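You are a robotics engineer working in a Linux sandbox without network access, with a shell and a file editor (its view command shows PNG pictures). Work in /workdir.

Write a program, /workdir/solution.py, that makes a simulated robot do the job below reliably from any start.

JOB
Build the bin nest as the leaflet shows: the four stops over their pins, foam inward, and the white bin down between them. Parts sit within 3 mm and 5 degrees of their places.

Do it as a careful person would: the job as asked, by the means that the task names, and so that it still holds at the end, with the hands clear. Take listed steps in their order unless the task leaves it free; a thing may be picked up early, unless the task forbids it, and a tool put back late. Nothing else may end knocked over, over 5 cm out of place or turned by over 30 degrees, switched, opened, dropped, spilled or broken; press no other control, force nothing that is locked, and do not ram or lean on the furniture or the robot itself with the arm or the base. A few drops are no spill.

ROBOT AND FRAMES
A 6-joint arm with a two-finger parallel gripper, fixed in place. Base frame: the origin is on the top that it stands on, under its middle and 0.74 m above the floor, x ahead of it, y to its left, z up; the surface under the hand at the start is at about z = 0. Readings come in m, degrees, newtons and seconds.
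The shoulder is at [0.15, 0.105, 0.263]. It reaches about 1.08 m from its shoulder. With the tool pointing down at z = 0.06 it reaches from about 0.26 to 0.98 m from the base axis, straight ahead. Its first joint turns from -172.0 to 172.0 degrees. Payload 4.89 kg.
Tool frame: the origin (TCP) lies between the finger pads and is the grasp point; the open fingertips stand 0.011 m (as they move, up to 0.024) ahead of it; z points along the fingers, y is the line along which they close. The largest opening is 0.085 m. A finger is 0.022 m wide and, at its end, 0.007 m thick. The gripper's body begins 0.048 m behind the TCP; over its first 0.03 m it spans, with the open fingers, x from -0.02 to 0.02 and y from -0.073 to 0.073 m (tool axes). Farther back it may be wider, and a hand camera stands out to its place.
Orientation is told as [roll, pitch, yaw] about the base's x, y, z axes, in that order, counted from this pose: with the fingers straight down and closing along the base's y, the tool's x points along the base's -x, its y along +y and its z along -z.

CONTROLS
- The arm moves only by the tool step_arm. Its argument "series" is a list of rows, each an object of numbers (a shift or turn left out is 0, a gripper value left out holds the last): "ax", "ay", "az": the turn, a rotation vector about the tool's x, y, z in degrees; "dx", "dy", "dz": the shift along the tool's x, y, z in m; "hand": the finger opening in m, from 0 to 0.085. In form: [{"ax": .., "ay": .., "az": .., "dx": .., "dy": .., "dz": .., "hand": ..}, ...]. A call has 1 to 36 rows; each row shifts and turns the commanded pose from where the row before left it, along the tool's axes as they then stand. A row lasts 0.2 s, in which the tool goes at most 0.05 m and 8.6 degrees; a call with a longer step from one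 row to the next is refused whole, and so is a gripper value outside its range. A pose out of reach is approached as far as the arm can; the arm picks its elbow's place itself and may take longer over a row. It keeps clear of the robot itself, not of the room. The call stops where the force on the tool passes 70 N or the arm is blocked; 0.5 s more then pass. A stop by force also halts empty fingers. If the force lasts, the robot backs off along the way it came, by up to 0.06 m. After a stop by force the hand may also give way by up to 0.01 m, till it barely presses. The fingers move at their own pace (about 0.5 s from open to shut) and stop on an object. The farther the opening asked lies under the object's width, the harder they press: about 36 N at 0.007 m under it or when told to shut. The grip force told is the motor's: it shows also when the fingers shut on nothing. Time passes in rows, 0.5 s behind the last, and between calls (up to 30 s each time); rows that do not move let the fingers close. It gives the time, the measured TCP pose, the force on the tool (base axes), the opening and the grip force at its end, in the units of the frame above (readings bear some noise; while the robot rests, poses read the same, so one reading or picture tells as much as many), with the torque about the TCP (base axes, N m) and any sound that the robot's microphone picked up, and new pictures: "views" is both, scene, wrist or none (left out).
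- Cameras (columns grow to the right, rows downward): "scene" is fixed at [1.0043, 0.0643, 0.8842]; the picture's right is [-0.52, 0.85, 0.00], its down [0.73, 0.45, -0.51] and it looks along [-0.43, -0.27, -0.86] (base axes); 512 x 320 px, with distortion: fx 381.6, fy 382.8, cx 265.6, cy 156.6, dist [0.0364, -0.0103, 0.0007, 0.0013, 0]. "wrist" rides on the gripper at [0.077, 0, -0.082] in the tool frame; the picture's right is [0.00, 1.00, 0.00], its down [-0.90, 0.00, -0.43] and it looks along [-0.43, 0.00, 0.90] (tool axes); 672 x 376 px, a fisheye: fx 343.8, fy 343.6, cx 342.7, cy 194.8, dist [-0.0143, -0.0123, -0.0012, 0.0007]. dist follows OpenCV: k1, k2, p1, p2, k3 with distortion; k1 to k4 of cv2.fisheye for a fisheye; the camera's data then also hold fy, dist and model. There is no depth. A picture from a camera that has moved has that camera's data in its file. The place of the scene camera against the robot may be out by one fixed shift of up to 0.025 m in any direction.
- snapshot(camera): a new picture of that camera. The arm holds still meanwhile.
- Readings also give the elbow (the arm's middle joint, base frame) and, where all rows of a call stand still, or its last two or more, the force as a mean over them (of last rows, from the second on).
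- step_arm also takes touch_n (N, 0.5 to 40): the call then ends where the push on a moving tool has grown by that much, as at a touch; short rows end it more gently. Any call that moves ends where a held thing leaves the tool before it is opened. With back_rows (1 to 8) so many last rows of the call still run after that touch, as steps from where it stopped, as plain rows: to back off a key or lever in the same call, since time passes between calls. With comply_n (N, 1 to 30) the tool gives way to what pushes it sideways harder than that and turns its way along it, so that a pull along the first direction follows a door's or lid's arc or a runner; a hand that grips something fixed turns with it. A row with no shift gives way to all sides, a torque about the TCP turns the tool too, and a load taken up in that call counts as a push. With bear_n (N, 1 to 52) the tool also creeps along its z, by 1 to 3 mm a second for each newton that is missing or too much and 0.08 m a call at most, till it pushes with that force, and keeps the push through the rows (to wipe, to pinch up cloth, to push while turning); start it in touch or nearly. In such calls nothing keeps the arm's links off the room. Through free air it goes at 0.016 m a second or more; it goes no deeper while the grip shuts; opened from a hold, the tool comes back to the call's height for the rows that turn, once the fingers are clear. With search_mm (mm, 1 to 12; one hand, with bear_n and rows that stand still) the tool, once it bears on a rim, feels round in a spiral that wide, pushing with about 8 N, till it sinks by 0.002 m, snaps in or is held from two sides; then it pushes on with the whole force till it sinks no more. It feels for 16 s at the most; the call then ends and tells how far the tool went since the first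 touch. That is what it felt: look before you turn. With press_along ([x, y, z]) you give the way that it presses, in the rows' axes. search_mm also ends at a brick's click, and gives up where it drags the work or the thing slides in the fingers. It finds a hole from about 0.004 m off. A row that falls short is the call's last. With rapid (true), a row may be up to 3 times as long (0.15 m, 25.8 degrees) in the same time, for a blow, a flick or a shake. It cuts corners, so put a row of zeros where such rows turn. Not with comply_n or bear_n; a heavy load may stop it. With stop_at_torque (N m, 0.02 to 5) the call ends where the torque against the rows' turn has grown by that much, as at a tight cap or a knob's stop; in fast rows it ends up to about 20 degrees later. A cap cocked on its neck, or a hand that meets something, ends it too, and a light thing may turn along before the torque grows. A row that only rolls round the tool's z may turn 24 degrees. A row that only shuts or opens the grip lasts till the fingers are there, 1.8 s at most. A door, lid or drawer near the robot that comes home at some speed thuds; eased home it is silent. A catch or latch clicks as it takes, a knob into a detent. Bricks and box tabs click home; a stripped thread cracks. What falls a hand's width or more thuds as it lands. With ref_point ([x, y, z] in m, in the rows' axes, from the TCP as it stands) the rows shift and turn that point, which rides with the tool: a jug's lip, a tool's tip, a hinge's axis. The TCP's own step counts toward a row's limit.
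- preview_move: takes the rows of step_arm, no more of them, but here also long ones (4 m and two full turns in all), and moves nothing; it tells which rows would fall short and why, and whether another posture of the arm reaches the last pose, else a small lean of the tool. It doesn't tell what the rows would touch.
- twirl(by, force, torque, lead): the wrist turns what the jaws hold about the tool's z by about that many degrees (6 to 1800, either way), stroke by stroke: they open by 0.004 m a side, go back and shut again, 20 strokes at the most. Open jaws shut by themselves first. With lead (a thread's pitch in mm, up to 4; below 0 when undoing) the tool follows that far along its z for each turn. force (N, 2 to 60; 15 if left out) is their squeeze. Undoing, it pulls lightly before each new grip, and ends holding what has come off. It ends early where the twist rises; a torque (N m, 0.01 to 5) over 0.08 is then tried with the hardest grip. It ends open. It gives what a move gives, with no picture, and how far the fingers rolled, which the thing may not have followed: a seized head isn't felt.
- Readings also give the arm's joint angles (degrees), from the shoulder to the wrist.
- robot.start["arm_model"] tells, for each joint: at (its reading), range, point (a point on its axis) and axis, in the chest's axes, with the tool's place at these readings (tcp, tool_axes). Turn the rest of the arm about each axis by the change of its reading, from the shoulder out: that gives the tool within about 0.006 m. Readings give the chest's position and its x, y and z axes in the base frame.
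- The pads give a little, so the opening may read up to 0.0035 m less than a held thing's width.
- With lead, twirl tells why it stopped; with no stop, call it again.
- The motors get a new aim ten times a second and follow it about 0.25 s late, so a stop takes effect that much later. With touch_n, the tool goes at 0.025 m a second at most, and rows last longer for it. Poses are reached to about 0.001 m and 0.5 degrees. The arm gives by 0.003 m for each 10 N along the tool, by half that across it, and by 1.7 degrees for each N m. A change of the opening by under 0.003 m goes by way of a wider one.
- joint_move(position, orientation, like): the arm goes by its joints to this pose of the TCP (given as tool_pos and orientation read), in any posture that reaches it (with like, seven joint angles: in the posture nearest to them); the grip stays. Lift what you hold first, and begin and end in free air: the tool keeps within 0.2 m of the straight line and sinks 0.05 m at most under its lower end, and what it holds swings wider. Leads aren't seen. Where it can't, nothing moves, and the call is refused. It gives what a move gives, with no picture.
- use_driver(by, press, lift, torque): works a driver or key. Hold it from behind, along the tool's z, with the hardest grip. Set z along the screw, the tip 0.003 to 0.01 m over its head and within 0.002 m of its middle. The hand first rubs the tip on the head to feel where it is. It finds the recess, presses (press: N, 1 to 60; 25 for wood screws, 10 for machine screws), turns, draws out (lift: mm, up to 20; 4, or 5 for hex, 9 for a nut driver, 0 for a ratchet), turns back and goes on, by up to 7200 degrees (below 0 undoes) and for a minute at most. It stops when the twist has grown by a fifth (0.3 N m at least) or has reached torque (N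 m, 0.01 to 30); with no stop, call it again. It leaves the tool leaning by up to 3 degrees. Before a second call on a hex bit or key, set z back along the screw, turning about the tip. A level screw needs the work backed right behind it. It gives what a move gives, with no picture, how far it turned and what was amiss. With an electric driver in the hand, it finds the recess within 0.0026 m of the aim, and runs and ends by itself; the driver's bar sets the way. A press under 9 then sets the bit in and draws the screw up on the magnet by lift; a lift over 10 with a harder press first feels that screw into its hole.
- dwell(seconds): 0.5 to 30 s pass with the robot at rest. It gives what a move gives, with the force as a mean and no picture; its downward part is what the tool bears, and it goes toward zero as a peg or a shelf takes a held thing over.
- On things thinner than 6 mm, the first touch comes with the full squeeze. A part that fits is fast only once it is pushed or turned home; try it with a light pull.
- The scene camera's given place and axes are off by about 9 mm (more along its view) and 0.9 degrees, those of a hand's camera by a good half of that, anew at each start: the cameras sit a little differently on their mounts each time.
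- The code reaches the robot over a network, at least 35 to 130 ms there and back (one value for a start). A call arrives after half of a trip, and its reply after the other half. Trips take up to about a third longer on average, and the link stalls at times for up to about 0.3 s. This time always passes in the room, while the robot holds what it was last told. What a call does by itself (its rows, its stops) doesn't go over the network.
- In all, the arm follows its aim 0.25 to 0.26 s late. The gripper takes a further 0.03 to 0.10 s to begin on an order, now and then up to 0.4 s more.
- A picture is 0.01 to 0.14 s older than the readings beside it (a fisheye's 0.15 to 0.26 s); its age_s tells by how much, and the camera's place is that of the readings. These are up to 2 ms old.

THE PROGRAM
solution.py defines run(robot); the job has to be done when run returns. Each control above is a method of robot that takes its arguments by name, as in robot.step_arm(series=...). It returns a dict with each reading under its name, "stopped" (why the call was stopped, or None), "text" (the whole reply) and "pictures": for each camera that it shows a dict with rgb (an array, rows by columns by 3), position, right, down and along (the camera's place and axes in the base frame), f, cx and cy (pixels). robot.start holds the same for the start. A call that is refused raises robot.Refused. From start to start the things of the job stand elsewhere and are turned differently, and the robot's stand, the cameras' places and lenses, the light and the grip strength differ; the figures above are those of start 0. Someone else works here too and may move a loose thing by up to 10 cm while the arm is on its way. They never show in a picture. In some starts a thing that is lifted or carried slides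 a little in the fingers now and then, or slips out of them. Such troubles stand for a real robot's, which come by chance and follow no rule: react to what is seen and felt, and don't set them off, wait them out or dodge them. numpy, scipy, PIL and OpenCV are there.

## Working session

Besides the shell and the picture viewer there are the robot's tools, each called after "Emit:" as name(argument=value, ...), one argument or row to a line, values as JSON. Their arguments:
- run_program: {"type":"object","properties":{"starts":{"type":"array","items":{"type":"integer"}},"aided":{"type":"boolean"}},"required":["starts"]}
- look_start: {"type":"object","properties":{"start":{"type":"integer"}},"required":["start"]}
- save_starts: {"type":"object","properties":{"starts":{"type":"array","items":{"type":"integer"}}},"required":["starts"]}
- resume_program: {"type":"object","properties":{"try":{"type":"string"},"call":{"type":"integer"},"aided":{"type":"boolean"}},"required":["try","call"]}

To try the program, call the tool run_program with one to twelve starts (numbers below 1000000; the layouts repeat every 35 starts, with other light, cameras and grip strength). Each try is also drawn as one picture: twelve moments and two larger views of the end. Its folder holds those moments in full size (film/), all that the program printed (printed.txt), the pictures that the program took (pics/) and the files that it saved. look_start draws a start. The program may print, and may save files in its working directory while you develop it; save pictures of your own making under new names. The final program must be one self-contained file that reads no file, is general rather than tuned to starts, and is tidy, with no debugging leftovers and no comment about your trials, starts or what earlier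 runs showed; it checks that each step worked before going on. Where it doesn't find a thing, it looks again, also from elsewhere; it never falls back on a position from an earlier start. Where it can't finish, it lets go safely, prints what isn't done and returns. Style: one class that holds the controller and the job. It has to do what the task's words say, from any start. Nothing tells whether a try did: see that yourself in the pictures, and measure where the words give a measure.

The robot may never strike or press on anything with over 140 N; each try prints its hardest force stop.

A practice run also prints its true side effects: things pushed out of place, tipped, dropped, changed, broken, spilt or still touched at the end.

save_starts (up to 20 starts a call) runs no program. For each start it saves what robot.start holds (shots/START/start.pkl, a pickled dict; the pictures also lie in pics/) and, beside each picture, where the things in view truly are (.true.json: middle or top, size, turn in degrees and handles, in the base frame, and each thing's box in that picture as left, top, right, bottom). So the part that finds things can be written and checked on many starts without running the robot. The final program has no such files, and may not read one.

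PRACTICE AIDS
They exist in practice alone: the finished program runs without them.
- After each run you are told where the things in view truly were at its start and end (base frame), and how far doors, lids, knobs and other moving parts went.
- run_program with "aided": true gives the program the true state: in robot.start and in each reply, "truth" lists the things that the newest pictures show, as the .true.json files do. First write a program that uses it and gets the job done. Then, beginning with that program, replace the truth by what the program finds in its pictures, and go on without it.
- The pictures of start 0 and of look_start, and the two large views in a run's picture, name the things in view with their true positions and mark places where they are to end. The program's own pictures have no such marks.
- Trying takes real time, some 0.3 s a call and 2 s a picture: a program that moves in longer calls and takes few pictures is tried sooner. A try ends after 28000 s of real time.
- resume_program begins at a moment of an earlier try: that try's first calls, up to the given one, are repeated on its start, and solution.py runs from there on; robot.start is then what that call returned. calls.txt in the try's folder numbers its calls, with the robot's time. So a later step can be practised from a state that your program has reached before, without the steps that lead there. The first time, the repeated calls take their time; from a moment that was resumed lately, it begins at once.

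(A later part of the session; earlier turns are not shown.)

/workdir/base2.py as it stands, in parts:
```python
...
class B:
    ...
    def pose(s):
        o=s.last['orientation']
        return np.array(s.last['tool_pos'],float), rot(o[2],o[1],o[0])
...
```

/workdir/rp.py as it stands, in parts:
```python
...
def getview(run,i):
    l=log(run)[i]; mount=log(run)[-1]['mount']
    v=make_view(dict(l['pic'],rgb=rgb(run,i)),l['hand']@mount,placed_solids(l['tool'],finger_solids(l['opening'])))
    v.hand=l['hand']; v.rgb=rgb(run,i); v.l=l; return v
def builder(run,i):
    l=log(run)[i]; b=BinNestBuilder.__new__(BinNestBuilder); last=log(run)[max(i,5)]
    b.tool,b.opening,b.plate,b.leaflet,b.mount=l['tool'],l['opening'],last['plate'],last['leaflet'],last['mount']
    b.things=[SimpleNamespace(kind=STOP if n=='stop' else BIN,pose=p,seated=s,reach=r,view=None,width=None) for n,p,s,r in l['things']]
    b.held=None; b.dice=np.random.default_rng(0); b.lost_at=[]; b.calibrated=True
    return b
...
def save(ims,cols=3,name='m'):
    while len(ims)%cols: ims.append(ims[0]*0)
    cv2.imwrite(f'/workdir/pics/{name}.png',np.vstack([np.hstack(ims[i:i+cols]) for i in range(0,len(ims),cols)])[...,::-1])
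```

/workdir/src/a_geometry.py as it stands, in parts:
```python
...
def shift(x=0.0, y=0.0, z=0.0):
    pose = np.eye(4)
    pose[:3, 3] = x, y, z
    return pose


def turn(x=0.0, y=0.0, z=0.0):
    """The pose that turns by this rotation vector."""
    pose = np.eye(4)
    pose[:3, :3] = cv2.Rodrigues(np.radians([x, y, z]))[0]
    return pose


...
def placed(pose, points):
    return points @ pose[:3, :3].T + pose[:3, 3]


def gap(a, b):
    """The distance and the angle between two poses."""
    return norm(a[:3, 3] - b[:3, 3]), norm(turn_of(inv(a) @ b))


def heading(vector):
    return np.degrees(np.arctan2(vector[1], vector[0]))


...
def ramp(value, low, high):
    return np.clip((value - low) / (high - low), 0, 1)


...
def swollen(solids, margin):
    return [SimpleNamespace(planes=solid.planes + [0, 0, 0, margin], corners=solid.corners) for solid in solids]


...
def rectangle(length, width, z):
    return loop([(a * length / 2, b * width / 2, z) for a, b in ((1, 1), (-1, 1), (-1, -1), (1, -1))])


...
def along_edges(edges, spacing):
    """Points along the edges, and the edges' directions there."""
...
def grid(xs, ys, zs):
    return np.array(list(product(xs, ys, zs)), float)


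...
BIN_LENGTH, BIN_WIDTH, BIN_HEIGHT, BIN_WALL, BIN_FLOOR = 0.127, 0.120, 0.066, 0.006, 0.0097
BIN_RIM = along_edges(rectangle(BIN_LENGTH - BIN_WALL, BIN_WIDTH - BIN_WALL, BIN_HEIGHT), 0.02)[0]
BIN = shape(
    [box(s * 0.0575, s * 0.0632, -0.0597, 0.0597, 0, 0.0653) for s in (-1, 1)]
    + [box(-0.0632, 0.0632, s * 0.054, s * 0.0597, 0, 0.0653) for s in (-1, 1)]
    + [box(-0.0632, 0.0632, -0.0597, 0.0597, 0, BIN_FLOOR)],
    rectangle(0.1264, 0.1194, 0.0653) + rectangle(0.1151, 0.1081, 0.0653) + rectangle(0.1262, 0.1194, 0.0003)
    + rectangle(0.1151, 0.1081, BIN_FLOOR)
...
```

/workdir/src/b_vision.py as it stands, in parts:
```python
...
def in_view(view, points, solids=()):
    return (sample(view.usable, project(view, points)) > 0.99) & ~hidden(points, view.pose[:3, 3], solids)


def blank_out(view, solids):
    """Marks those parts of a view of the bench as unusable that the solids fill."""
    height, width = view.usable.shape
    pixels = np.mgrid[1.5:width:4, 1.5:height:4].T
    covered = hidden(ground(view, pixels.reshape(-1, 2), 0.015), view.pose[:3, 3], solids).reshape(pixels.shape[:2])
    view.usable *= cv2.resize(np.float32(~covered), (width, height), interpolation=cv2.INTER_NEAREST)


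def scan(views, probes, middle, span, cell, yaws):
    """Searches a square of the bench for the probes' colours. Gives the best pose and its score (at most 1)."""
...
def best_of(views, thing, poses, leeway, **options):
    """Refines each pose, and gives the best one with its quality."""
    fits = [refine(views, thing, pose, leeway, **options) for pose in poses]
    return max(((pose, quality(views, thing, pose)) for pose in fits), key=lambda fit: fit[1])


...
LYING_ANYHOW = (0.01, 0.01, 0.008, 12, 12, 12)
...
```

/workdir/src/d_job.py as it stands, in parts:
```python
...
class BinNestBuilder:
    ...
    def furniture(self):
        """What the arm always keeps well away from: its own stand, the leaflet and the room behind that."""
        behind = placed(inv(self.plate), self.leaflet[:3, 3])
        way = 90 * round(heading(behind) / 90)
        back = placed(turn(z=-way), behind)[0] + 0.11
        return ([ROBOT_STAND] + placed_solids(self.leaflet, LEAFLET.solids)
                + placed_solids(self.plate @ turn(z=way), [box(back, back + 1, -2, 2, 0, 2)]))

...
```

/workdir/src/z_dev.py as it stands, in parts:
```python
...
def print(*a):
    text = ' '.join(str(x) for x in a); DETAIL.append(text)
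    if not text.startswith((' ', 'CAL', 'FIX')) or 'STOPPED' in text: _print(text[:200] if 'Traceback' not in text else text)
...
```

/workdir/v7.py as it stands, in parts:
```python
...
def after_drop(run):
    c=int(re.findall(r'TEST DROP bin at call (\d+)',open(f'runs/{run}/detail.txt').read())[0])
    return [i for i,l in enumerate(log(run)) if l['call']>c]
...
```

```bash
cd /workdir && sed -n 278,325p src/d_job.py; cat x_drop.py x_p.py rp.py v7.py hl.py; ls runs
```

```text
    def measure_fixtures(self):
        """Measures the plate by its pins, which also tells how the hand camera sits, and then the leaflet."""
        over = self.plate[:3, 3] + 0.06 * self.tool[:3, 0] - self.tool[:3, 3]
        self.follow([shift(*over[:2]) @ self.tool])
        first = self.picture()
        views = [first] + self.circle_plate(first)
        sightings = [sighting for sighting in (sight_pins(view, self.plate) for view in views) if sighting]
        mount, plate, explained = calibrate(sightings, self.mount, self.plate) if sightings else (None, None, 0)
        if explained < 18:
            raise RuntimeError('the pins are not clearly seen')
        self.mount, self.plate, self.calibrated = mount, plate, True
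        for view in views:
            view.pose = view.hand @ self.mount
        self.leaflet = fit_leaflet(views, self.leaflet)
        for view in views[1:]:
            self.update(view)

    def inspect(self):
        """Looks over the nest: whether the plate is still in its place, and what sits on it."""
        self.hover_over(placed(self.plate, np.array([0, 0, PLATE_TOP])), 0.165, lean=20)
        views = [self.picture()]
        if self.plate_has_moved(views[0], 0.0015):
            views = self.circle_plate(views[0])
            self.plate, self.things = fit_plate(views, self.plate, FIXED_LEVEL)[0], []
        for thing in self.things:
            if thing.seated:
                thing.seated, thing.reach = False, np.inf
        for view in views:
            self.update(view)
        self.disturbed = False

    def search(self):
        """Looks over the bench, each time from other sides, until the four stops and the bin are known."""
        places = [placed(self.plate, np.array([x, y, 0])) for y in (0, -0.16, 0.16) for x in (-0.3, 0.3, 0)]
        for place in self.lost_at + places:
            if self.count(STOP) >= 4 and self.count(BIN):
                break
            try:
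                self.hover_over(place * [1, 1, 0], 0.17, posture(self.tool).roll + self.dice.uniform(-70, 70))
            except RuntimeError:
                continue
            self.look()
        self.lost_at = []

    # ------------------------------------------------------------ handling

    def targets(self, thing):
def prelude(b, P_STOP=0.6, P_BIN=1.0):
    rng = np.random.default_rng(int(b.robot.start['pictures']['scene']['rgb'].sum()) + SALT)
    orig = b.set_down
    left = {'stop': N_STOP, 'bin': N_BIN}
    def set_down(target, entry):
        k = b.held.kind
        if not entry or not left[k.name] or rng.random() > (P_STOP if k is STOP else P_BIN):
            return orig(target, entry)
        left[k.name] -= 1
        for _ in range(500):
            if k is STOP:
                seat = SEATS[rng.integers(4)]
                xy = [placed(seat, np.array([0.01, 0, 0]))[:2] + rng.normal(0, 0.012, 2), rng.uniform(-0.16, 0.16, 2)][rng.integers(2)]
                rot = [turn(y=rng.uniform(-85, 85)), turn(x=rng.uniform(-60, 60)), turn(y=rng.uniform(-10, 10))][rng.choice(3, p=[.55, .2, .25])]
                pose = b.plate @ shift(*xy) @ turn(z=rng.uniform(0, 360)) @ rot
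                low = 0.05
            else:
                r = rng.choice([0.012, 0.03, 0.06, 0.1, 0.15]); a = rng.uniform(0, 2 * np.pi)
                pose = b.plate @ shift(r * np.cos(a), r * np.sin(a)) @ turn(z=rng.choice([0, 180]) + rng.normal(0, 200 * r))
                low = 0.052
            pose = shift(z=low - placed(pose, k.hull)[:, 2].min()) @ pose
            goal = pose @ inv(b.in_hand)
            if b.is_free(goal, b.grip_width + 0.02, b.obstacles(0.004, b.held)) and distance(placed(pose, k.hull), b.furniture()).min() > 0.03: break
        b.travel(goal)
        thing, b.held = b.held, None
        b.step([{'hand': b.grip_width + 0.02}] + [{'dx': 0.0}] * 4)
        b.lost_at = [placed(thing.pose, k.middle)]; b.forget(thing)
        raise RuntimeError('TEST DROP %s at call %d %s' % (k.name, b.calls, _p(inv(b.plate) @ pose)))
    b.set_down = set_down
SALT, N_STOP, N_BIN = 0, 2, 2
import pickle,json,time,sys,glob,os
exec(''.join(open(f).read() for f in sorted(glob.glob('/workdir/src/[a-d]_*.py'))))
_L={}
def log(run):
    if run not in _L: _L[run]=pickle.load(open(f'/workdir/runs/{run}/log.pkl','rb'))
    return _L[run]
def rgb(run,i):
    fs=sorted(glob.glob(f'/workdir/runs/{run}/pics/*_wrist.png'),key=lambda f:int(os.path.basename(f).split('_')[0]))[-len(log(run)):]
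    return cv2.imread(fs[i])[...,::-1].copy()
def getview(run,i):
    l=log(run)[i]; mount=log(run)[-1]['mount']
    v=make_view(dict(l['pic'],rgb=rgb(run,i)),l['hand']@mount,placed_solids(l['tool'],finger_solids(l['opening'])))
    v.hand=l['hand']; v.rgb=rgb(run,i); v.l=l; return v
def builder(run,i):
    l=log(run)[i]; b=BinNestBuilder.__new__(BinNestBuilder); last=log(run)[max(i,5)]
    b.tool,b.opening,b.plate,b.leaflet,b.mount=l['tool'],l['opening'],last['plate'],last['leaflet'],last['mount']
    b.things=[SimpleNamespace(kind=STOP if n=='stop' else BIN,pose=p,seated=s,reach=r,view=None,width=None) for n,p,s,r in l['things']]
    b.held=None; b.dice=np.random.default_rng(0); b.lost_at=[]; b.calibrated=True
    return b
def overlay(v,fits,centre=None,size=160,scale=3,text=''):
    im=cv2.resize(v.rgb,None,fx=scale,fy=scale,interpolation=cv2.INTER_CUBIC)
    im=(255*(im/255.)**0.75).astype(np.uint8)
    cs,_=cv2.findContours(cv2.resize(v.usable,None,fx=scale,fy=scale,interpolation=0).astype(np.uint8),cv2.RETR_LIST,1); cv2.drawContours(im,cs,-1,(0,0,255),1)
    for kind,pose in fits:
        _,px,_,nr=trace(v,kind,pose)
        if not len(px): continue
        off,st=edge_offsets(v,px,nr,2.5); g=st*np.exp(-(off/1.2)**2)
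        for p,s in zip(px,g): cv2.circle(im,tuple(np.round((p+.5)*scale-.5).astype(int).tolist()),1,(int(255*(1-s)),int(255*s),0),-1)
    if centre is not None:
        c=np.clip(np.round(project(v,np.array(centre))).astype(int)-size//2,0,[672-size,376-size])*scale
        im=im[c[1]:c[1]+size*scale,c[0]:c[0]+size*scale]
    return cv2.putText(im.copy(),text,(5,18),0,.55,(255,255,0),1)
def save(ims,cols=3,name='m'):
    while len(ims)%cols: ims.append(ims[0]*0)
    cv2.imwrite(f'/workdir/pics/{name}.png',np.vstack([np.hstack(ims[i:i+cols]) for i in range(0,len(ims),cols)])[...,::-1])
from hl import *
import re
def after_drop(run):
    c=int(re.findall(r'TEST DROP bin at call (\d+)',open(f'runs/{run}/detail.txt').read())[0])
    return [i for i,l in enumerate(log(run)) if l['call']>c]
if __name__=='__main__':
  ims=[]
  for s in (17,18,19,20,21):
    run=f'014_start{s}'; i=after_drop(run)[0]
    v=getview(run,i); print(run,i,[t for t in v.l['truth'] if 'bin' in t['name']])
    ims.append(overlay(v,[],scale=1,text=f'{run} {i}'))
  save(ims,2)
from rp import *
def held_pics(run):
    return [i for i,l in enumerate(log(run)) if l['held']]
def true_of(l,kind,pose):
    c=placed(pose,np.array([0,0,.017 if kind is STOP else .033]))
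    ts=[t for t in l['truth'] if kind.name in t['name']]
    t=min(ts,key=lambda t:norm(c-t['centre'])); return (c-t['centre'])*1000,t
if __name__=='__main__':
    ims=[]
    for run in sys.argv[2:]:
        for i in held_pics(run):
            v=getview(run,i); l=v.l; kind=STOP if l['held']=='stop' else BIN
            ih,q=fit_held(v,kind,l['tool'],l['in_hand']); p=l['tool']@ih
            e,t=true_of(l,kind,p); te=np.degrees(np.arccos(min(1,p[2,2])))-t['tilt']
            bad=q<float(sys.argv[1]) or norm(e)>1.6 or abs(te)>3
            if bad:
                print(run,i,l['held'],'q%.2f'%q,e.round(1),'tilt err %.1f'%te)
                ims.append(overlay(v,[(kind,p)],placed(l['tool'],np.array([0.0,0,0.02])),210,2,text=f'{run} {i} q{q:.2f}'))
    if ims: save(ims[:9])
002_start1
004_start0
005_start0
006_start0
007_start0
008_start0
009_start0
010_start0
010_start1
010_start27
011_start1
011_start2
011_start3
011_start4
011_start5
011_start6
012_start10
012_start11
012_start12
012_start13
012_start14
012_start15
012_start16
012_start7
012_start8
012_start9
013_start15
014_start17
014_start18
014_start19
014_start20
014_start21
015_start21
016_start21
017_start21
```

View /workdir/start0/pics/000_scene.png

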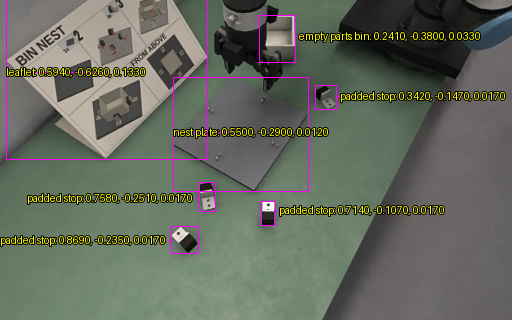

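```bash
cd /workdir && ls pics | head -80; ls shots | head -50; python3 v7.py
```

```text
m.png
m_scene0.png
m_scene1.png
m_scene2.png
m_wrist0.png
m_wrist1.png
x.png
x_bin.png
x_leaf.png
x_pins.png
x_stop.png
y.png
z.png
0
1
10
11
12
13
14
15
16
17
18
19
2
20
21
22
23
24
25
26
27
28
29
3
30
31
32
33
34
4
5
6
7
8
9
014_start17 27 [{'name': 'empty parts bin', 'centre': [0.411, -0.336, 0.06], 'size': [0.127, 0.12, 0.066], 'yaw': -19.0, 'tilt': 21, 'foot_top_z': [0.0, 0.12]}]
014_start18 34 [{'name': 'empty parts bin', 'centre': [0.268, -0.501, 0.079], 'size': [0.127, 0.12, 0.066], 'yaw': 74.0, 'tilt': 10, 'foot_top_z': [0.031, 0.127]}]
014_start19 36 [{'name': 'empty parts bin', 'centre': [0.573, -0.283, 0.073], 'size': [0.127, 0.12, 0.066], 'yaw': -3.0, 'tilt': 20, 'foot_top_z': [0.012, 0.133]}]
014_start20 40 [{'name': 'empty parts bin', 'centre': [0.652, -0.17, 0.079], 'size': [0.127, 0.12, 0.066], 'yaw': 131.0, 'tilt': 0, 'foot_top_z': [0.046, 0.112]}]
014_start21 40 [{'name': 'empty parts bin', 'centre': [0.694, -0.156, 0.059], 'size': [0.127, 0.12, 0.066], 'yaw': 138.0, 'tilt': 22, 'foot_top_z': [0.0, 0.118]}]
```

View /workdir/pics/m.png

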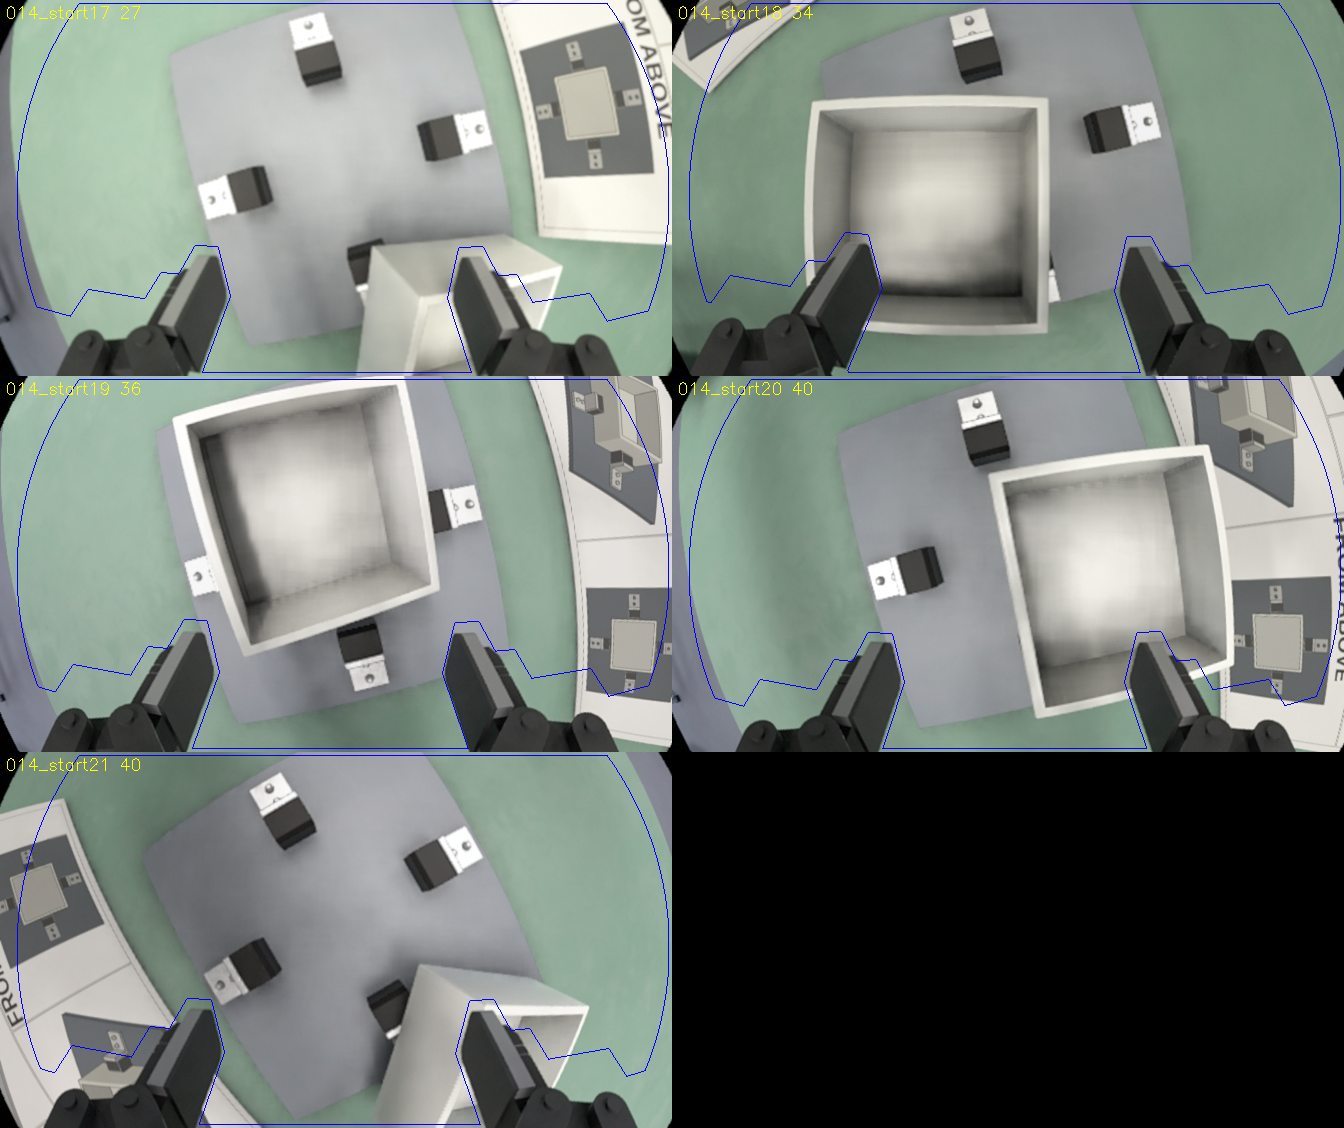

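View /workdir/pics/x_leaf.png

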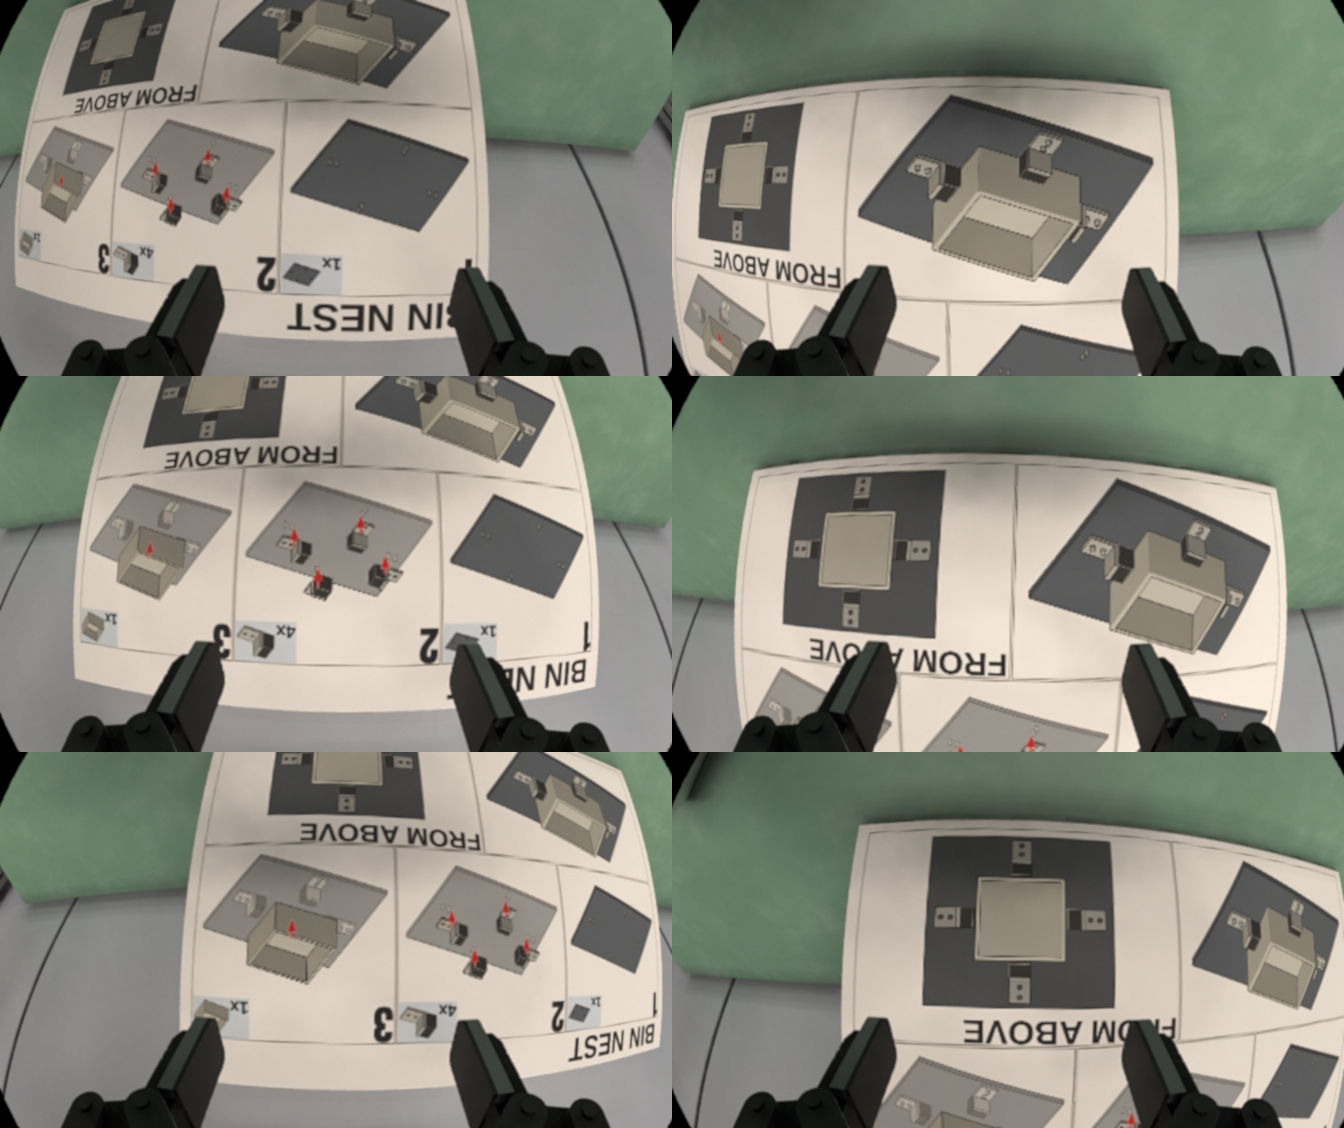

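```bash
cd /workdir && cat > v8.py <<'E'
from v7 import *
def tb(l): return [t for t in l['truth'] if 'bin' in t['name']]
def cases(step=12):
    out=[]
    for s in (17,18,19,20,21):
        run=f'014_start{s}'; ids=after_drop(run); seen=[]
        for i in ids:
            l=log(run)[i]
            if not tb(l) or l['held'] or (s==20 and i>350): continue
            c=np.array(tb(l)[0]['centre'])+[0,0,.033]
            v=SimpleNamespace(pose=l['hand']@log(run)[-1]['mount'])
            d=c-v.pose[:3,3]; ang=np.degrees(np.arccos(d@v.pose[:3,2]/norm(d)))
            if ang<35 and all(gap(v.pose,p)[0]>0.03 or gap(v.pose,p)[1]>25 for p in seen):
                seen.append(v.pose); out.append((run,i))
    return out
P2=[('white', 2, BIN_RIM), ('bare', 1, grid((-0.04, 0, 0.04), (-0.04, 0, 0.04), (BIN_HEIGHT,))),
              ('dull', 2, along_edges(rectangle(0.145, 0.138, BIN_HEIGHT), 0.024)[0]),
              ('dull', 1, along_edges(rectangle(0.2, 0.2, 0.04), 0.04)[0])]
if __name__=='__main__':
    C=cases(); print(len(C)); pickle.dump(C,open('cases.pkl','wb'))
    for run,i in C:
        v=getview(run,i); b=builder(run,i); blank_out(v,swollen(b.furniture()[:-1],0.003)); t=tb(v.l)[0]
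        r=[]
        for lift in (0,0.02,0.04):
            p,s=scan([v],[(c,w,pts+[0,0,lift]) for c,w,pts in P2],v.pose[:2,3],0.4,0.004,range(0,90,4))
            r.append('%.2f (%3.0f %3.0f y%3.0f)'%(s,*(p[:2,3]-t['centre'][:2])*1000,(heading(p[:3,0])-t['yaw']+45)%90-45))
        print(run,i,'camz %.2f'%v.pose[2,3],t['tilt'],*r)
E
time python3 v8.py
```

```text
72
014_start17 27 camz 0.28 21 0.37 (168  85 y 31) 0.36 (144  65 y-43) 0.36 (104  41 y  1)
014_start17 28 camz 0.25 21 0.45 (  7  19 y  5) 0.57 (  3  -1 y  1) 0.48 (  7  -1 y  5)
014_start17 31 camz 0.25 21 0.39 (180  70 y 31) 0.35 (168  46 y-39) 0.33 (144  42 y  5)
014_start17 40 camz 0.25 21 0.36 (112  85 y 27) 0.34 (176  85 y 31) 0.35 (188  57 y 13)
014_start17 74 camz 0.25 21 0.33 (  6 -25 y-23) 0.33 (-22  27 y 13) 0.30 (-38  43 y 19)
014_start17 164 camz 0.25 21 0.39 ( 10 -12 y-15) 0.36 (-38 -44 y -7) 0.31 (-58 -40 y -7)
014_start17 184 camz 0.25 21 0.39 (182  82 y  1) 0.35 (174  90 y 19) 0.33 (166  90 y 19)
014_start17 393 camz 0.24 21 0.59 ( -4  -5 y  5) 0.54 (  0  -1 y  9) 0.41 (  0  -9 y 13)
014_start17 394 camz 0.25 21 0.49 ( -2   1 y  1) 0.53 (  2  -3 y -3) 0.48 (  2   5 y  5)
014_start18 34 camz 0.27 10 0.60 ( 18  25 y -6) 0.53 ( 14  17 y  2) 0.55 ( -2  -3 y  2)
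014_start18 35 camz 0.25 10 0.60 (  7  25 y  2) 0.50 (-25  25 y  2) 0.46 ( 43 -11 y  2)
014_start18 38 camz 0.25 10 0.60 ( -6  29 y -2) 0.51 (-38  -3 y 10) 0.55 (-14   1 y  6)
014_start18 47 camz 0.25 10 0.50 ( -0  10 y -2) 0.45 ( 24  10 y-38) 0.41 ( 48 -58 y 16)
014_start18 65 camz 0.25 10 0.45 ( -5 -17 y  2) 0.39 ( 27   7 y -2) 0.48 (  3   3 y -2)
014_start18 74 camz 0.25 10 0.54 (-41  15 y  2) 0.48 (-25 -13 y  6) 0.48 ( -1  -1 y  6)
014_start18 101 camz 0.25 10 0.48 (-11   4 y  2) 0.47 (-35   8 y 10) 0.45 (-11  20 y  2)
014_start18 128 camz 0.23 10 0.43 ( 16 -48 y 10) 0.38 ( 16 -28 y  6) 0.43 ( -4 -20 y  2)
014_start18 213 camz 0.25 10 0.49 (-15 -29 y  2) 0.44 ( -7 -17 y  2) 0.48 (  5  -5 y  2)
014_start18 231 camz 0.22 10 0.45 ( 13 -39 y -2) 0.41 (  1 -31 y  2) 0.46 ( -3 -15 y  6)
014_start18 233 camz 0.25 10 0.52 ( -5 -50 y  6) 0.45 ( 39  54 y 10) 0.41 ( -5 -14 y -2)
014_start18 236 camz 0.25 10 0.55 (-12 -22 y  6) 0.49 (-28 -22 y-10) 0.51 (-12   2 y  2)
014_start18 268 camz 0.24 10 0.47 ( 23  41 y 14) 0.48 (-17 -23 y  2) 0.41 ( -5 -11 y  6)
014_start18 269 camz 0.25 10 0.51 ( -4 -23 y  2) 0.58 (-32 -11 y -2) 0.51 ( -8  -3 y 10)
014_start18 330 camz 0.25 10 0.49 ( 26 -49 y -6) 0.50 (  6 -37 y-10) 0.53 (  2   7 y -6)
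014_start18 340 camz 0.25 10 0.51 (-36 -27 y  6) 0.44 (-24 -43 y 32) 0.45 ( -0  -3 y -2)
014_start18 351 camz 0.25 10 0.50 (-22  -7 y  2) 0.43 (-14 -19 y  6) 0.50 ( -6  -3 y  6)
014_start18 363 camz 0.25 10 0.51 ( 24  -4 y -2) 0.48 (  8  32 y -2) 0.57 (  8  16 y  2)
014_start18 369 camz 0.25 10 0.36 (-53 -91 y 20) 0.37 (-61 -87 y 24) 0.37 (-61 -55 y-26)
014_start19 36 camz 0.27 20 0.49 (-38  10 y 39) 0.47 (-14   2 y  1) 0.52 ( -2   6 y  3)
014_start19 37 camz 0.26 20 0.39 ( 61  35 y  7) 0.37 ( 61  31 y -3) 0.37 ( 33   3 y-11)
014_start19 39 camz 0.28 20 0.37 ( 48  34 y 19) 0.42 ( 24   2 y-23) 0.39 ( 20  -6 y-31)
014_start19 40 camz 0.26 20 0.50 (  7   4 y  3) 0.54 ( -5   4 y -3) 0.52 ( -9  -4 y  3)
014_start19 41 camz 0.25 20 0.46 ( -7  -5 y  7) 0.42 (  1  27 y 11) 0.42 (  5   7 y 11)
014_start19 44 camz 0.25 20 0.47 ( -3 -27 y  1) 0.44 ( 21 -43 y-11) 0.46 (  5 -43 y -3)
014_start19 60 camz 0.23 20 0.46 ( 51 -28 y  3) 0.51 ( 31  -8 y -3) 0.45 ( 19   8 y-19)
014_start19 64 camz 0.25 20 0.51 ( 22   3 y  1) 0.50 ( 22  31 y 19) 0.46 ( -2   3 y 15)
014_start19 79 camz 0.25 20 0.35 (-14  35 y-11) 0.35 (  2  79 y 39) 0.34 ( 14  87 y-19)
014_start19 82 camz 0.25 20 0.48 ( -1  39 y 11) 0.51 (  3  23 y 11) 0.57 ( -1   3 y  1)
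014_start19 109 camz 0.25 20 0.42 ( 21 -26 y 39) 0.41 ( 25  10 y-27) 0.46 (  9   6 y-11)
014_start19 118 camz 0.25 20 0.43 ( 39 -12 y 19) 0.54 ( 31  -8 y-11) 0.50 ( 11  -0 y-15)
014_start19 127 camz 0.25 20 0.47 ( 18 -24 y-15) 0.58 (  2  -4 y  1) 0.56 ( -6  -0 y  3)
014_start19 154 camz 0.25 20 0.47 ( 35 -27 y-11) 0.57 ( 19 -11 y -7) 0.52 (  3   1 y 11)
014_start19 235 camz 0.25 20 0.45 ( 43 -23 y  3) 0.49 ( 31 -11 y-11) 0.47 ( 11   1 y-11)
014_start19 271 camz 0.25 20 0.50 ( 30 -13 y 15) 0.49 ( -2  23 y 11) 0.42 (-50 -53 y  3)
014_start19 334 camz 0.23 20 0.34 ( -1 -15 y 43) 0.35 ( 23  29 y 11) 0.32 ( -9   1 y 19)
014_start19 335 camz 0.25 20 0.42 (-19  -8 y  3) 0.38 (-11  20 y 11) 0.40 ( -3   0 y  1)
014_start20 40 camz 0.27 0 0.53 (-23  -4 y  7) 0.51 ( -7 -32 y -1) 0.42 (-51   4 y -5)
014_start20 41 camz 0.25 0 0.48 ( -2  -9 y -1) 0.45 (  2 -41 y  7) 0.40 (-34 -29 y-17)
014_start20 44 camz 0.25 0 0.51 ( 25 -25 y -1) 0.48 (  5 -25 y  7) 0.44 (  5  -9 y -1)
014_start20 47 camz 0.25 0 0.50 ( -9 -32 y -5) 0.44 ( -5 -16 y -5) 0.50 ( -5  -4 y -1)
014_start20 53 camz 0.25 0 0.56 (-10 -19 y -5) 0.47 (-10 -15 y -1) 0.51 (  2  -3 y -1)
014_start20 56 camz 0.25 0 0.38 ( 31  30 y-41) 0.36 (-21  58 y-41) 0.33 (-13  78 y-37)
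014_start20 62 camz 0.25 0 0.45 (-37   7 y  7) 0.42 (-33 -29 y -9) 0.40 (-77 -13 y 23)
014_start20 65 camz 0.25 0 0.47 ( -7  22 y  3) 0.35 ( -7  10 y -1) 0.28 ( -7   2 y -1)
014_start20 71 camz 0.25 0 0.45 ( -2 -36 y -5) 0.44 (  6   0 y -1) 0.46 (-42 -44 y 27)
014_start20 74 camz 0.25 0 0.49 ( 11   2 y  3) 0.44 ( 23 -18 y -1) 0.51 (  3  -6 y  3)
014_start20 83 camz 0.25 0 0.40 (-46 -30 y -1) 0.36 (-26 -18 y -1) 0.30 (-10  -2 y -1)
014_start20 89 camz 0.25 0 0.49 (-10 -18 y  3) 0.48 (-34   2 y  3) 0.40 (-34 -30 y-41)
014_start20 101 camz 0.25 0 0.50 (-20 -46 y  3) 0.44 (  0 -38 y -5) 0.36 ( 12 -26 y -5)
014_start20 187 camz 0.25 0 0.52 (-15  23 y -1) 0.47 (-27   3 y  7) 0.42 (-19 -17 y 43)
014_start20 196 camz 0.25 0 0.46 ( 47 -44 y -1) 0.46 ( 11  -4 y  3) 0.42 ( 11  -4 y -1)
014_start20 230 camz 0.25 0 0.48 (-22 -11 y  7) 0.41 (-38 -27 y -1) 0.41 (-74 -19 y  7)
014_start20 344 camz 0.23 0 0.46 ( -1 -32 y -5) 0.38 (-29 -40 y -5) 0.35 (-61 -44 y 31)
014_start20 345 camz 0.25 0 0.50 ( 37 -14 y -1) 0.46 ( 21 -10 y  3) 0.38 (-31 -46 y -5)
014_start20 348 camz 0.25 0 0.49 ( -7 -27 y -1) 0.44 (-43 -27 y 23) 0.37 (-31 -63 y -5)
014_start20 350 camz 0.23 0 0.44 (  4 -40 y -1) 0.41 (-36 -40 y 35) 0.42 (-48 -60 y 27)
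014_start21 41 camz 0.24 22 0.46 ( 10   3 y  4) 0.45 (-10  -1 y -4) 0.37 (-18  -5 y  4)
014_start21 44 camz 0.24 22 0.35 (-123  -2 y 28) 0.36 (-83 -30 y -4) 0.37 (-111   6 y-32)
014_start21 59 camz 0.25 22 0.37 (  7  -4 y -4) 0.32 ( 19 -12 y  0) 0.29 ( 23 -12 y -4)
014_start21 85 camz 0.25 22 0.40 (  1  15 y-12) 0.38 (  9   3 y -8) 0.31 ( 29  -1 y -8)
014_start21 192 camz 0.25 22 0.39 ( 12  24 y-12) 0.36 ( 32  20 y-12) 0.31 ( 36   8 y-12)
014_start21 360 camz 0.25 22 0.35 (-181  -5 y 24) 0.34 (-25 -37 y -8) 0.32 (-85 -45 y-20)
real	0m20.765s
user	0m20.629s
sys	0m0.328s
```

```bash
cd /workdir && cat > v9.py <<'E'
from v8 import *
C=pickle.load(open('cases.pkl','rb'))
def ridge(v):
    base=cv2.morphologyEx(v.level,cv2.MORPH_OPEN,np.ones((19,19),np.uint8))
    return v.maps['bare']*ramp(v.level/np.maximum(base,0.1),1.02,1.12)
if __name__=='__main__':
    ims=[]
    for run,i in C[1::12]:
        v=getview(run,i); b=builder(run,i); blank_out(v,swollen(b.furniture()[:-1],0.003))
        ims+=[v.rgb,np.repeat((ridge(v)*v.usable*255).astype(np.uint8)[...,None],3,2)]
    save([cv2.resize(i,None,fx=.6,fy=.6) for i in ims],4)
E
time python3 v9.py
```

```text
real	0m1.934s
user	0m1.742s
sys	0m0.236s
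```

View /workdir/pics/m.png

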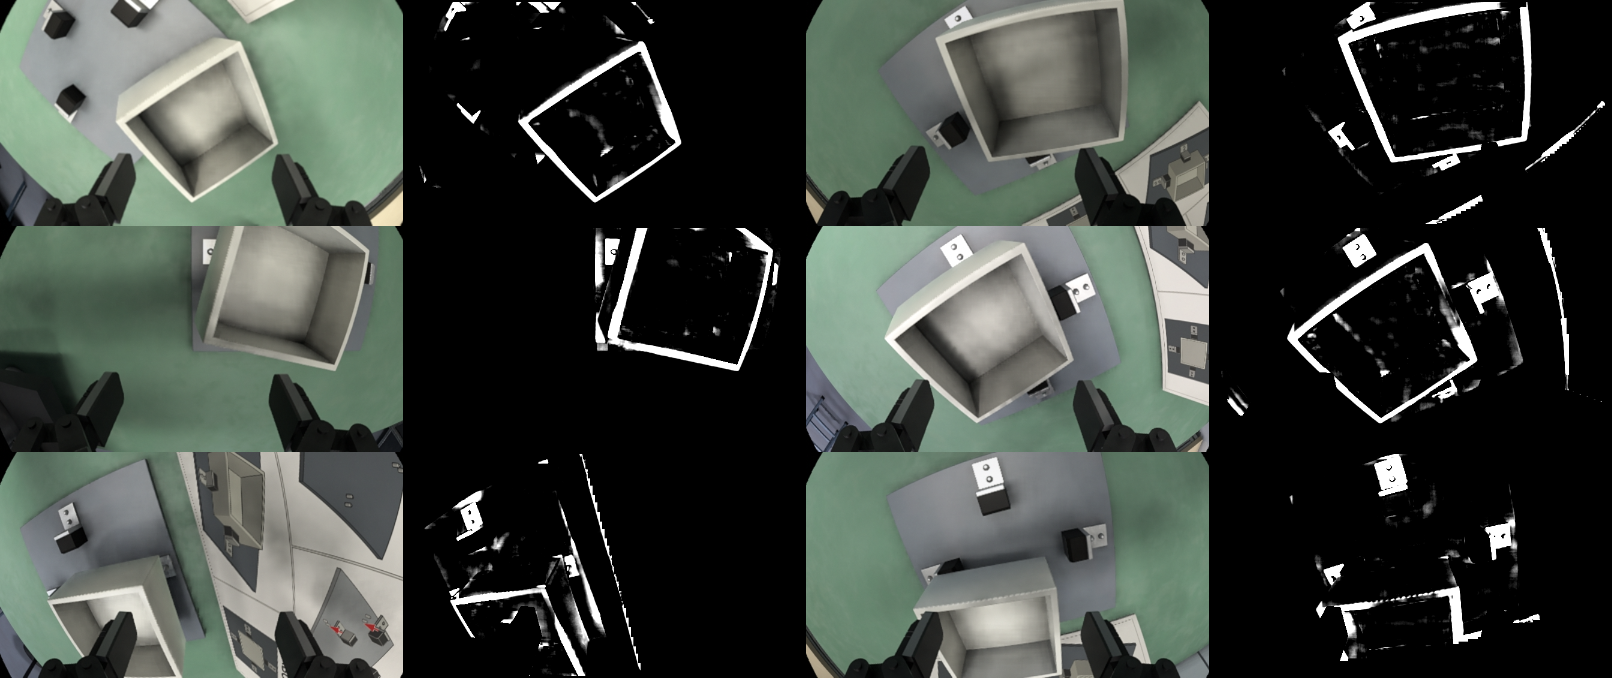

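```bash
cd /workdir && cat > v10.py <<'E'
from v9 import *
RIM_PROBES=[('ridge',1,along_edges(rectangle(BIN_LENGTH-BIN_WALL,BIN_WIDTH-BIN_WALL,0),0.012)[0])]
def rim_scan(view,frame,span,cell,yaws):
    pose,score=scan([SimpleNamespace(**{**vars(view),'pose':inv(frame)@view.pose})],RIM_PROBES,(0,0),span,cell,yaws)
    return frame@pose,score
def find(view,NC=6):
    eye=view.pose[:3,3]
    rim,s0=max((rim_scan(view,shift(*eye[:2],z),0.35,0.005,range(0,90,5)) for z in (0.07,0.085,0.1,0.11)),key=lambda f:f[1])
    ray=rim[:3,3]-eye; found=[]
    for z,x,y in product(np.arange(0.066,0.117,0.008),range(-20,21,10),range(-20,21,10)):
        if np.hypot(x,y)<25:
            found.append(rim_scan(view,shift(*eye+ray*(z-eye[2])/ray[2])@turn(x,y),0.036,0.003,range(0,180,4)))
    found.sort(key=lambda f:-f[1])
    poses=[p@turn(z=w)@shift(z=-BIN_HEIGHT) for p,_ in found[:NC] for w in (0,90)]
    p,q=best_of([view],BIN,poses,LYING_ANYHOW,pivot=np.array([0,0,BIN_HEIGHT]),reaches=(9,7,6,5,4,3,2,1.5))
    return p,q,s0,found[0][1]
if __name__=='__main__':
  ok=0
  for run,i in C:
    v=getview(run,i); b=builder(run,i); blank_out(v,swollen(b.furniture()[:-1],0.003)); t=tb(v.l)[0]
    v.maps['ridge']=ridge(v); t0=time.time()
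    p,q,s0,s1=find(v); e=(placed(p,BIN.middle)-t['centre'])*1000; te=np.degrees(np.arccos(min(1,p[2,2])))-t['tilt']
    good=norm(e)<2.5 and abs(te)<2.5; ok+=good
    print(run,i,'s %.2f %.2f q %.2f vis %.2f'%(s0,s1,q,in_view(v,placed(p,BIN_RIM)).mean()),e.round(1),'tilt err %.1f yaw %.0f'%(te,(heading(p[:3,0])-t['yaw']+90)%180-90),'%.1fs'%(time.time()-t0),'' if good else 'BAD')
  print(ok,len(C))
E
time python3 v10.py
```

```text
014_start17 27 s 0.14 0.23 q 0.74 vis 0.25 [ 140.4 -161.9  -17.1] tilt err 11.1 yaw 21 1.9s BAD
014_start17 28 s 0.17 0.54 q 0.78 vis 1.00 [-0.4  0.2  0. ] tilt err -0.4 yaw 0 2.2s 
014_start17 31 s 0.12 0.22 q 0.76 vis 0.21 [ 157.1 -166.3  -13.9] tilt err 6.0 yaw -75 1.9s BAD
014_start17 40 s 0.14 0.17 q 0.32 vis 0.17 [132.7 -98.3 -17.3] tilt err -3.9 yaw -89 1.9s BAD
014_start17 74 s 0.05 0.17 q 0.21 vis 0.33 [ 65.   91.  -21.3] tilt err 5.0 yaw 30 1.9s BAD
014_start17 164 s 0.24 0.46 q 0.53 vis 0.50 [ 10.5  -3.  -19.9] tilt err -5.3 yaw 90 2.0s BAD
014_start17 184 s 0.14 0.21 q 0.41 vis 0.21 [ 162.5 -134.2  -28.1] tilt err -0.5 yaw -60 1.9s BAD
014_start17 393 s 0.08 0.11 q 0.28 vis 0.21 [-198.9  353.6   -8.7] tilt err 2.7 yaw -19 2.1s BAD
014_start17 394 s 0.01 0.04 q 0.23 vis 0.04 [279.3 -13.  -35.4] tilt err -1.7 yaw 5 2.3s BAD
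014_start18 34 s 0.22 0.54 q 0.84 vis 0.83 [ 0.1 -0.2  0.2] tilt err 0.3 yaw 0 2.6s 
014_start18 35 s 0.09 0.21 q 0.57 vis 0.17 [263.1 117.8 -41.1] tilt err 24.5 yaw 19 2.1s BAD
014_start18 38 s 0.09 0.21 q 0.38 vis 0.25 [-130.9   38.3   -0.7] tilt err 9.7 yaw -13 2.1s BAD
014_start18 47 s 0.16 0.27 q 0.41 vis 0.25 [192.5 -33.4 -10.9] tilt err 14.2 yaw -76 2.5s BAD
014_start18 65 s 0.17 0.30 q 0.52 vis 0.33 [-108.7   38.6  -46.6] tilt err 1.1 yaw -89 2.1s BAD
014_start18 74 s 0.12 0.24 q 0.44 vis 0.25 [262.3  -9.8 -50.6] tilt err 16.6 yaw 47 2.0s BAD
014_start18 101 s 0.15 0.25 q 0.30 vis 0.21 [-134.2   46.4  -27.6] tilt err 11.8 yaw -53 2.1s BAD
014_start18 128 s 0.14 0.26 q 0.38 vis 0.25 [230.9  60.4 -44.8] tilt err 9.7 yaw 45 2.3s BAD
014_start18 213 s 0.17 0.54 q 0.85 vis 0.83 [0.6 0.2 0.4] tilt err 0.5 yaw 0 2.2s 
014_start18 231 s 0.10 0.17 q 0.44 vis 0.25 [206.5  88.2 -39.8] tilt err 16.2 yaw 7 2.2s BAD
014_start18 233 s 0.12 0.25 q 0.79 vis 0.25 [290.5   6.4 -45.4] tilt err 17.9 yaw 31 2.0s BAD
014_start18 236 s 0.06 0.64 q 0.79 vis 0.92 [0.5 0.  0.2] tilt err 0.3 yaw 0 2.6s 
014_start18 268 s 0.15 0.28 q 0.36 vis 0.25 [263.   18.5 -34.8] tilt err 13.3 yaw 39 2.0s BAD
014_start18 269 s 0.04 0.15 q 0.18 vis 0.42 [-178.6   -7.8  -44.9] tilt err -1.9 yaw -86 2.8s BAD
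014_start18 330 s 0.12 0.23 q 0.32 vis 0.21 [167.8  83.5 -19.1] tilt err 13.5 yaw 53 2.9s BAD
014_start18 340 s 0.17 0.25 q 0.61 vis 0.25 [281.5  -8.7 -31.9] tilt err 27.4 yaw 32 2.1s BAD
014_start18 351 s 0.23 0.48 q 0.80 vis 0.75 [0.3 0.1 0.4] tilt err 0.6 yaw 0 2.6s 
014_start18 363 s 0.23 0.31 q 0.29 vis 0.25 [218.5 -14.  -39.8] tilt err 13.7 yaw 59 2.7s BAD
014_start18 369 s 0.32 0.43 q 0.57 vis 0.42 [ 10.6  -0.8 -12.6] tilt err -1.0 yaw -89 2.4s BAD
014_start19 36 s 0.20 0.68 q 0.84 vis 1.00 [-0.4  1.8 -0.5] tilt err -0.5 yaw 1 2.8s 
014_start19 37 s 0.09 0.23 q 0.17 vis 0.21 [  -2.6 -182.1  -12.2] tilt err 5.5 yaw -68 2.6s BAD
014_start19 39 s 0.24 0.47 q 0.68 vis 0.58 [ 4.8 -0.5 -6.6] tilt err 2.0 yaw -86 2.9s BAD
014_start19 40 s 0.05 0.44 q 0.81 vis 0.75 [ 1.2  2.  -0.4] tilt err -0.6 yaw 1 3.1s 
014_start19 41 s 0.16 0.26 q 0.69 vis 0.25 [-122.1 -268.8  -39.5] tilt err 13.3 yaw 11 3.1s BAD
014_start19 44 s 0.16 0.27 q 0.33 vis 0.25 [129.5 -24.5  -4.9] tilt err -17.4 yaw 80 2.7s BAD
014_start19 60 s 0.23 0.62 q 0.84 vis 0.88 [2.2 0.1 0. ] tilt err -0.1 yaw 1 3.3s 
014_start19 64 s 0.06 0.10 q 0.18 vis 0.08 [ -25.1 -201.3  -37. ] tilt err 6.4 yaw -45 2.2s BAD
014_start19 79 s 0.15 0.31 q 0.55 vis 0.25 [ 0.8 -3.4 -7.8] tilt err 6.3 yaw -78 2.1s BAD
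014_start19 82 s 0.18 0.26 q 0.41 vis 0.29 [ -61.9 -191.8  -25.6] tilt err 8.2 yaw -9 2.2s BAD
014_start19 109 s 0.18 0.27 q 0.50 vis 0.25 [ -31.1 -177.6  -16.4] tilt err 2.6 yaw -12 2.1s BAD
014_start19 118 s 0.23 0.29 q 0.39 vis 0.25 [-127.6 -191.3  -25.9] tilt err -2.0 yaw 23 2.7s BAD
014_start19 127 s 0.19 0.27 q 0.41 vis 0.25 [ -58.  -184.7  -35.8] tilt err -9.9 yaw -1 2.4s BAD
014_start19 154 s 0.19 0.29 q 0.42 vis 0.33 [  -2.7 -189.3  -38.3] tilt err -10.8 yaw 0 2.1s BAD
014_start19 235 s 0.15 0.26 q 0.48 vis 0.29 [ -63.8 -189.3  -33.1] tilt err -1.6 yaw 10 2.9s BAD
014_start19 271 s 0.14 0.25 q 0.31 vis 0.25 [178.5  62.2 -38.3] tilt err -5.7 yaw 76 2.9s BAD
014_start19 334 s 0.05 0.11 q 0.50 vis 0.17 [  -5.4 -123.6  -35.7] tilt err 1.0 yaw -2 2.8s BAD
014_start19 335 s 0.14 0.55 q 0.81 vis 0.83 [0.9 1.1 0.2] tilt err -0.4 yaw 1 2.6s 
014_start20 40 s 0.23 0.33 q 0.42 vis 0.54 [-69.9  94.1 -41.3] tilt err 6.7 yaw -1 2.8s BAD
014_start20 41 s 0.10 0.24 q 0.42 vis 0.21 [125.7  63.2 -34.2] tilt err 28.5 yaw -78 2.5s BAD
014_start20 44 s 0.10 0.23 q 0.50 vis 0.29 [112.3  56.1 -33.8] tilt err 22.2 yaw 2 2.5s BAD
014_start20 47 s 0.11 0.25 q 0.47 vis 0.33 [ 31.9 -94.1 -35.9] tilt err 28.8 yaw -6 3.1s BAD
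014_start20 53 s 0.18 0.26 q 0.43 vis 0.38 [155.2  46.  -58.5] tilt err 26.5 yaw 6 2.1s BAD
014_start20 56 s 0.25 0.40 q 0.73 vis 0.42 [0.7 1.  1.1] tilt err 0.2 yaw -0 2.3s 
014_start20 62 s 0.09 0.21 q 0.46 vis 0.25 [ 28.1 166.  -41.3] tilt err 17.0 yaw 5 2.4s BAD
014_start20 65 s 0.15 0.38 q 0.86 vis 0.50 [0.3 0.2 0.8] tilt err 0.3 yaw -0 2.5s 
014_start20 71 s 0.32 0.47 q 0.53 vis 0.50 [ 89.1 -76.2 -47.3] tilt err 15.7 yaw -3 2.8s BAD
014_start20 74 s 0.14 0.27 q 0.40 vis 0.38 [119.1  69.7 -35.5] tilt err 24.5 yaw -90 2.8s BAD
014_start20 83 s 0.29 0.41 q 0.46 vis 0.50 [-26.7 -15.  -25.4] tilt err 0.8 yaw -89 2.5s BAD
014_start20 89 s 0.20 0.30 q 0.60 vis 0.29 [ 75.9 136.1 -40.1] tilt err 24.3 yaw -5 2.6s BAD
014_start20 101 s 0.19 0.53 q 0.79 vis 0.67 [0.6 0.4 1. ] tilt err 0.2 yaw -0 2.4s 
014_start20 187 s 0.11 0.24 q 0.51 vis 0.29 [ 77.   96.  -19.3] tilt err 24.4 yaw 90 2.0s BAD
014_start20 196 s 0.14 0.24 q 0.52 vis 0.25 [ 114.2 -104.5  -30.7] tilt err 5.1 yaw -86 2.2s BAD
014_start20 230 s 0.12 0.19 q 0.31 vis 0.12 [  0.7 154.8 -36.8] tilt err 7.8 yaw 88 2.3s BAD
014_start20 344 s 0.09 0.23 q 0.40 vis 0.25 [171.1  12.2 -53. ] tilt err 21.9 yaw -69 2.5s BAD
014_start20 345 s 0.16 0.51 q 0.60 vis 0.62 [ 3.8 -1.9 -5.1] tilt err 1.8 yaw -0 2.6s BAD
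014_start20 348 s 0.10 0.27 q 0.38 vis 0.25 [175.   16.  -46.2] tilt err 21.6 yaw -78 2.5s BAD
014_start20 350 s 0.11 0.29 q 0.41 vis 0.54 [ -0.1  -0.9 -28.9] tilt err 16.1 yaw -0 3.2s BAD
014_start21 41 s 0.10 0.18 q 0.49 vis 0.25 [ -97.1 -193.   -17.8] tilt err -0.9 yaw 26 3.0s BAD
014_start21 44 s 0.15 0.28 q 0.49 vis 0.25 [-225.2 -170.5   -1.7] tilt err -1.4 yaw 49 2.8s BAD
014_start21 59 s 0.12 0.22 q 0.39 vis 0.42 [ -22.7 -221.5  -23.3] tilt err 1.6 yaw 40 2.2s BAD
014_start21 85 s 0.15 0.26 q 0.23 vis 0.25 [  12.5 -253.   -22.5] tilt err -3.5 yaw 29 2.3s BAD
014_start21 192 s 0.07 0.22 q 0.10 vis 0.17 [-21.1 105.  -12.5] tilt err -2.9 yaw -62 2.0s BAD
014_start21 360 s 0.19 0.32 q 0.48 vis 0.33 [ 64.9  14.3 -19.1] tilt err -16.0 yaw -15 2.4s BAD
12 72
real	3m2.298s
user	3m2.150s
sys	0m0.332s
```

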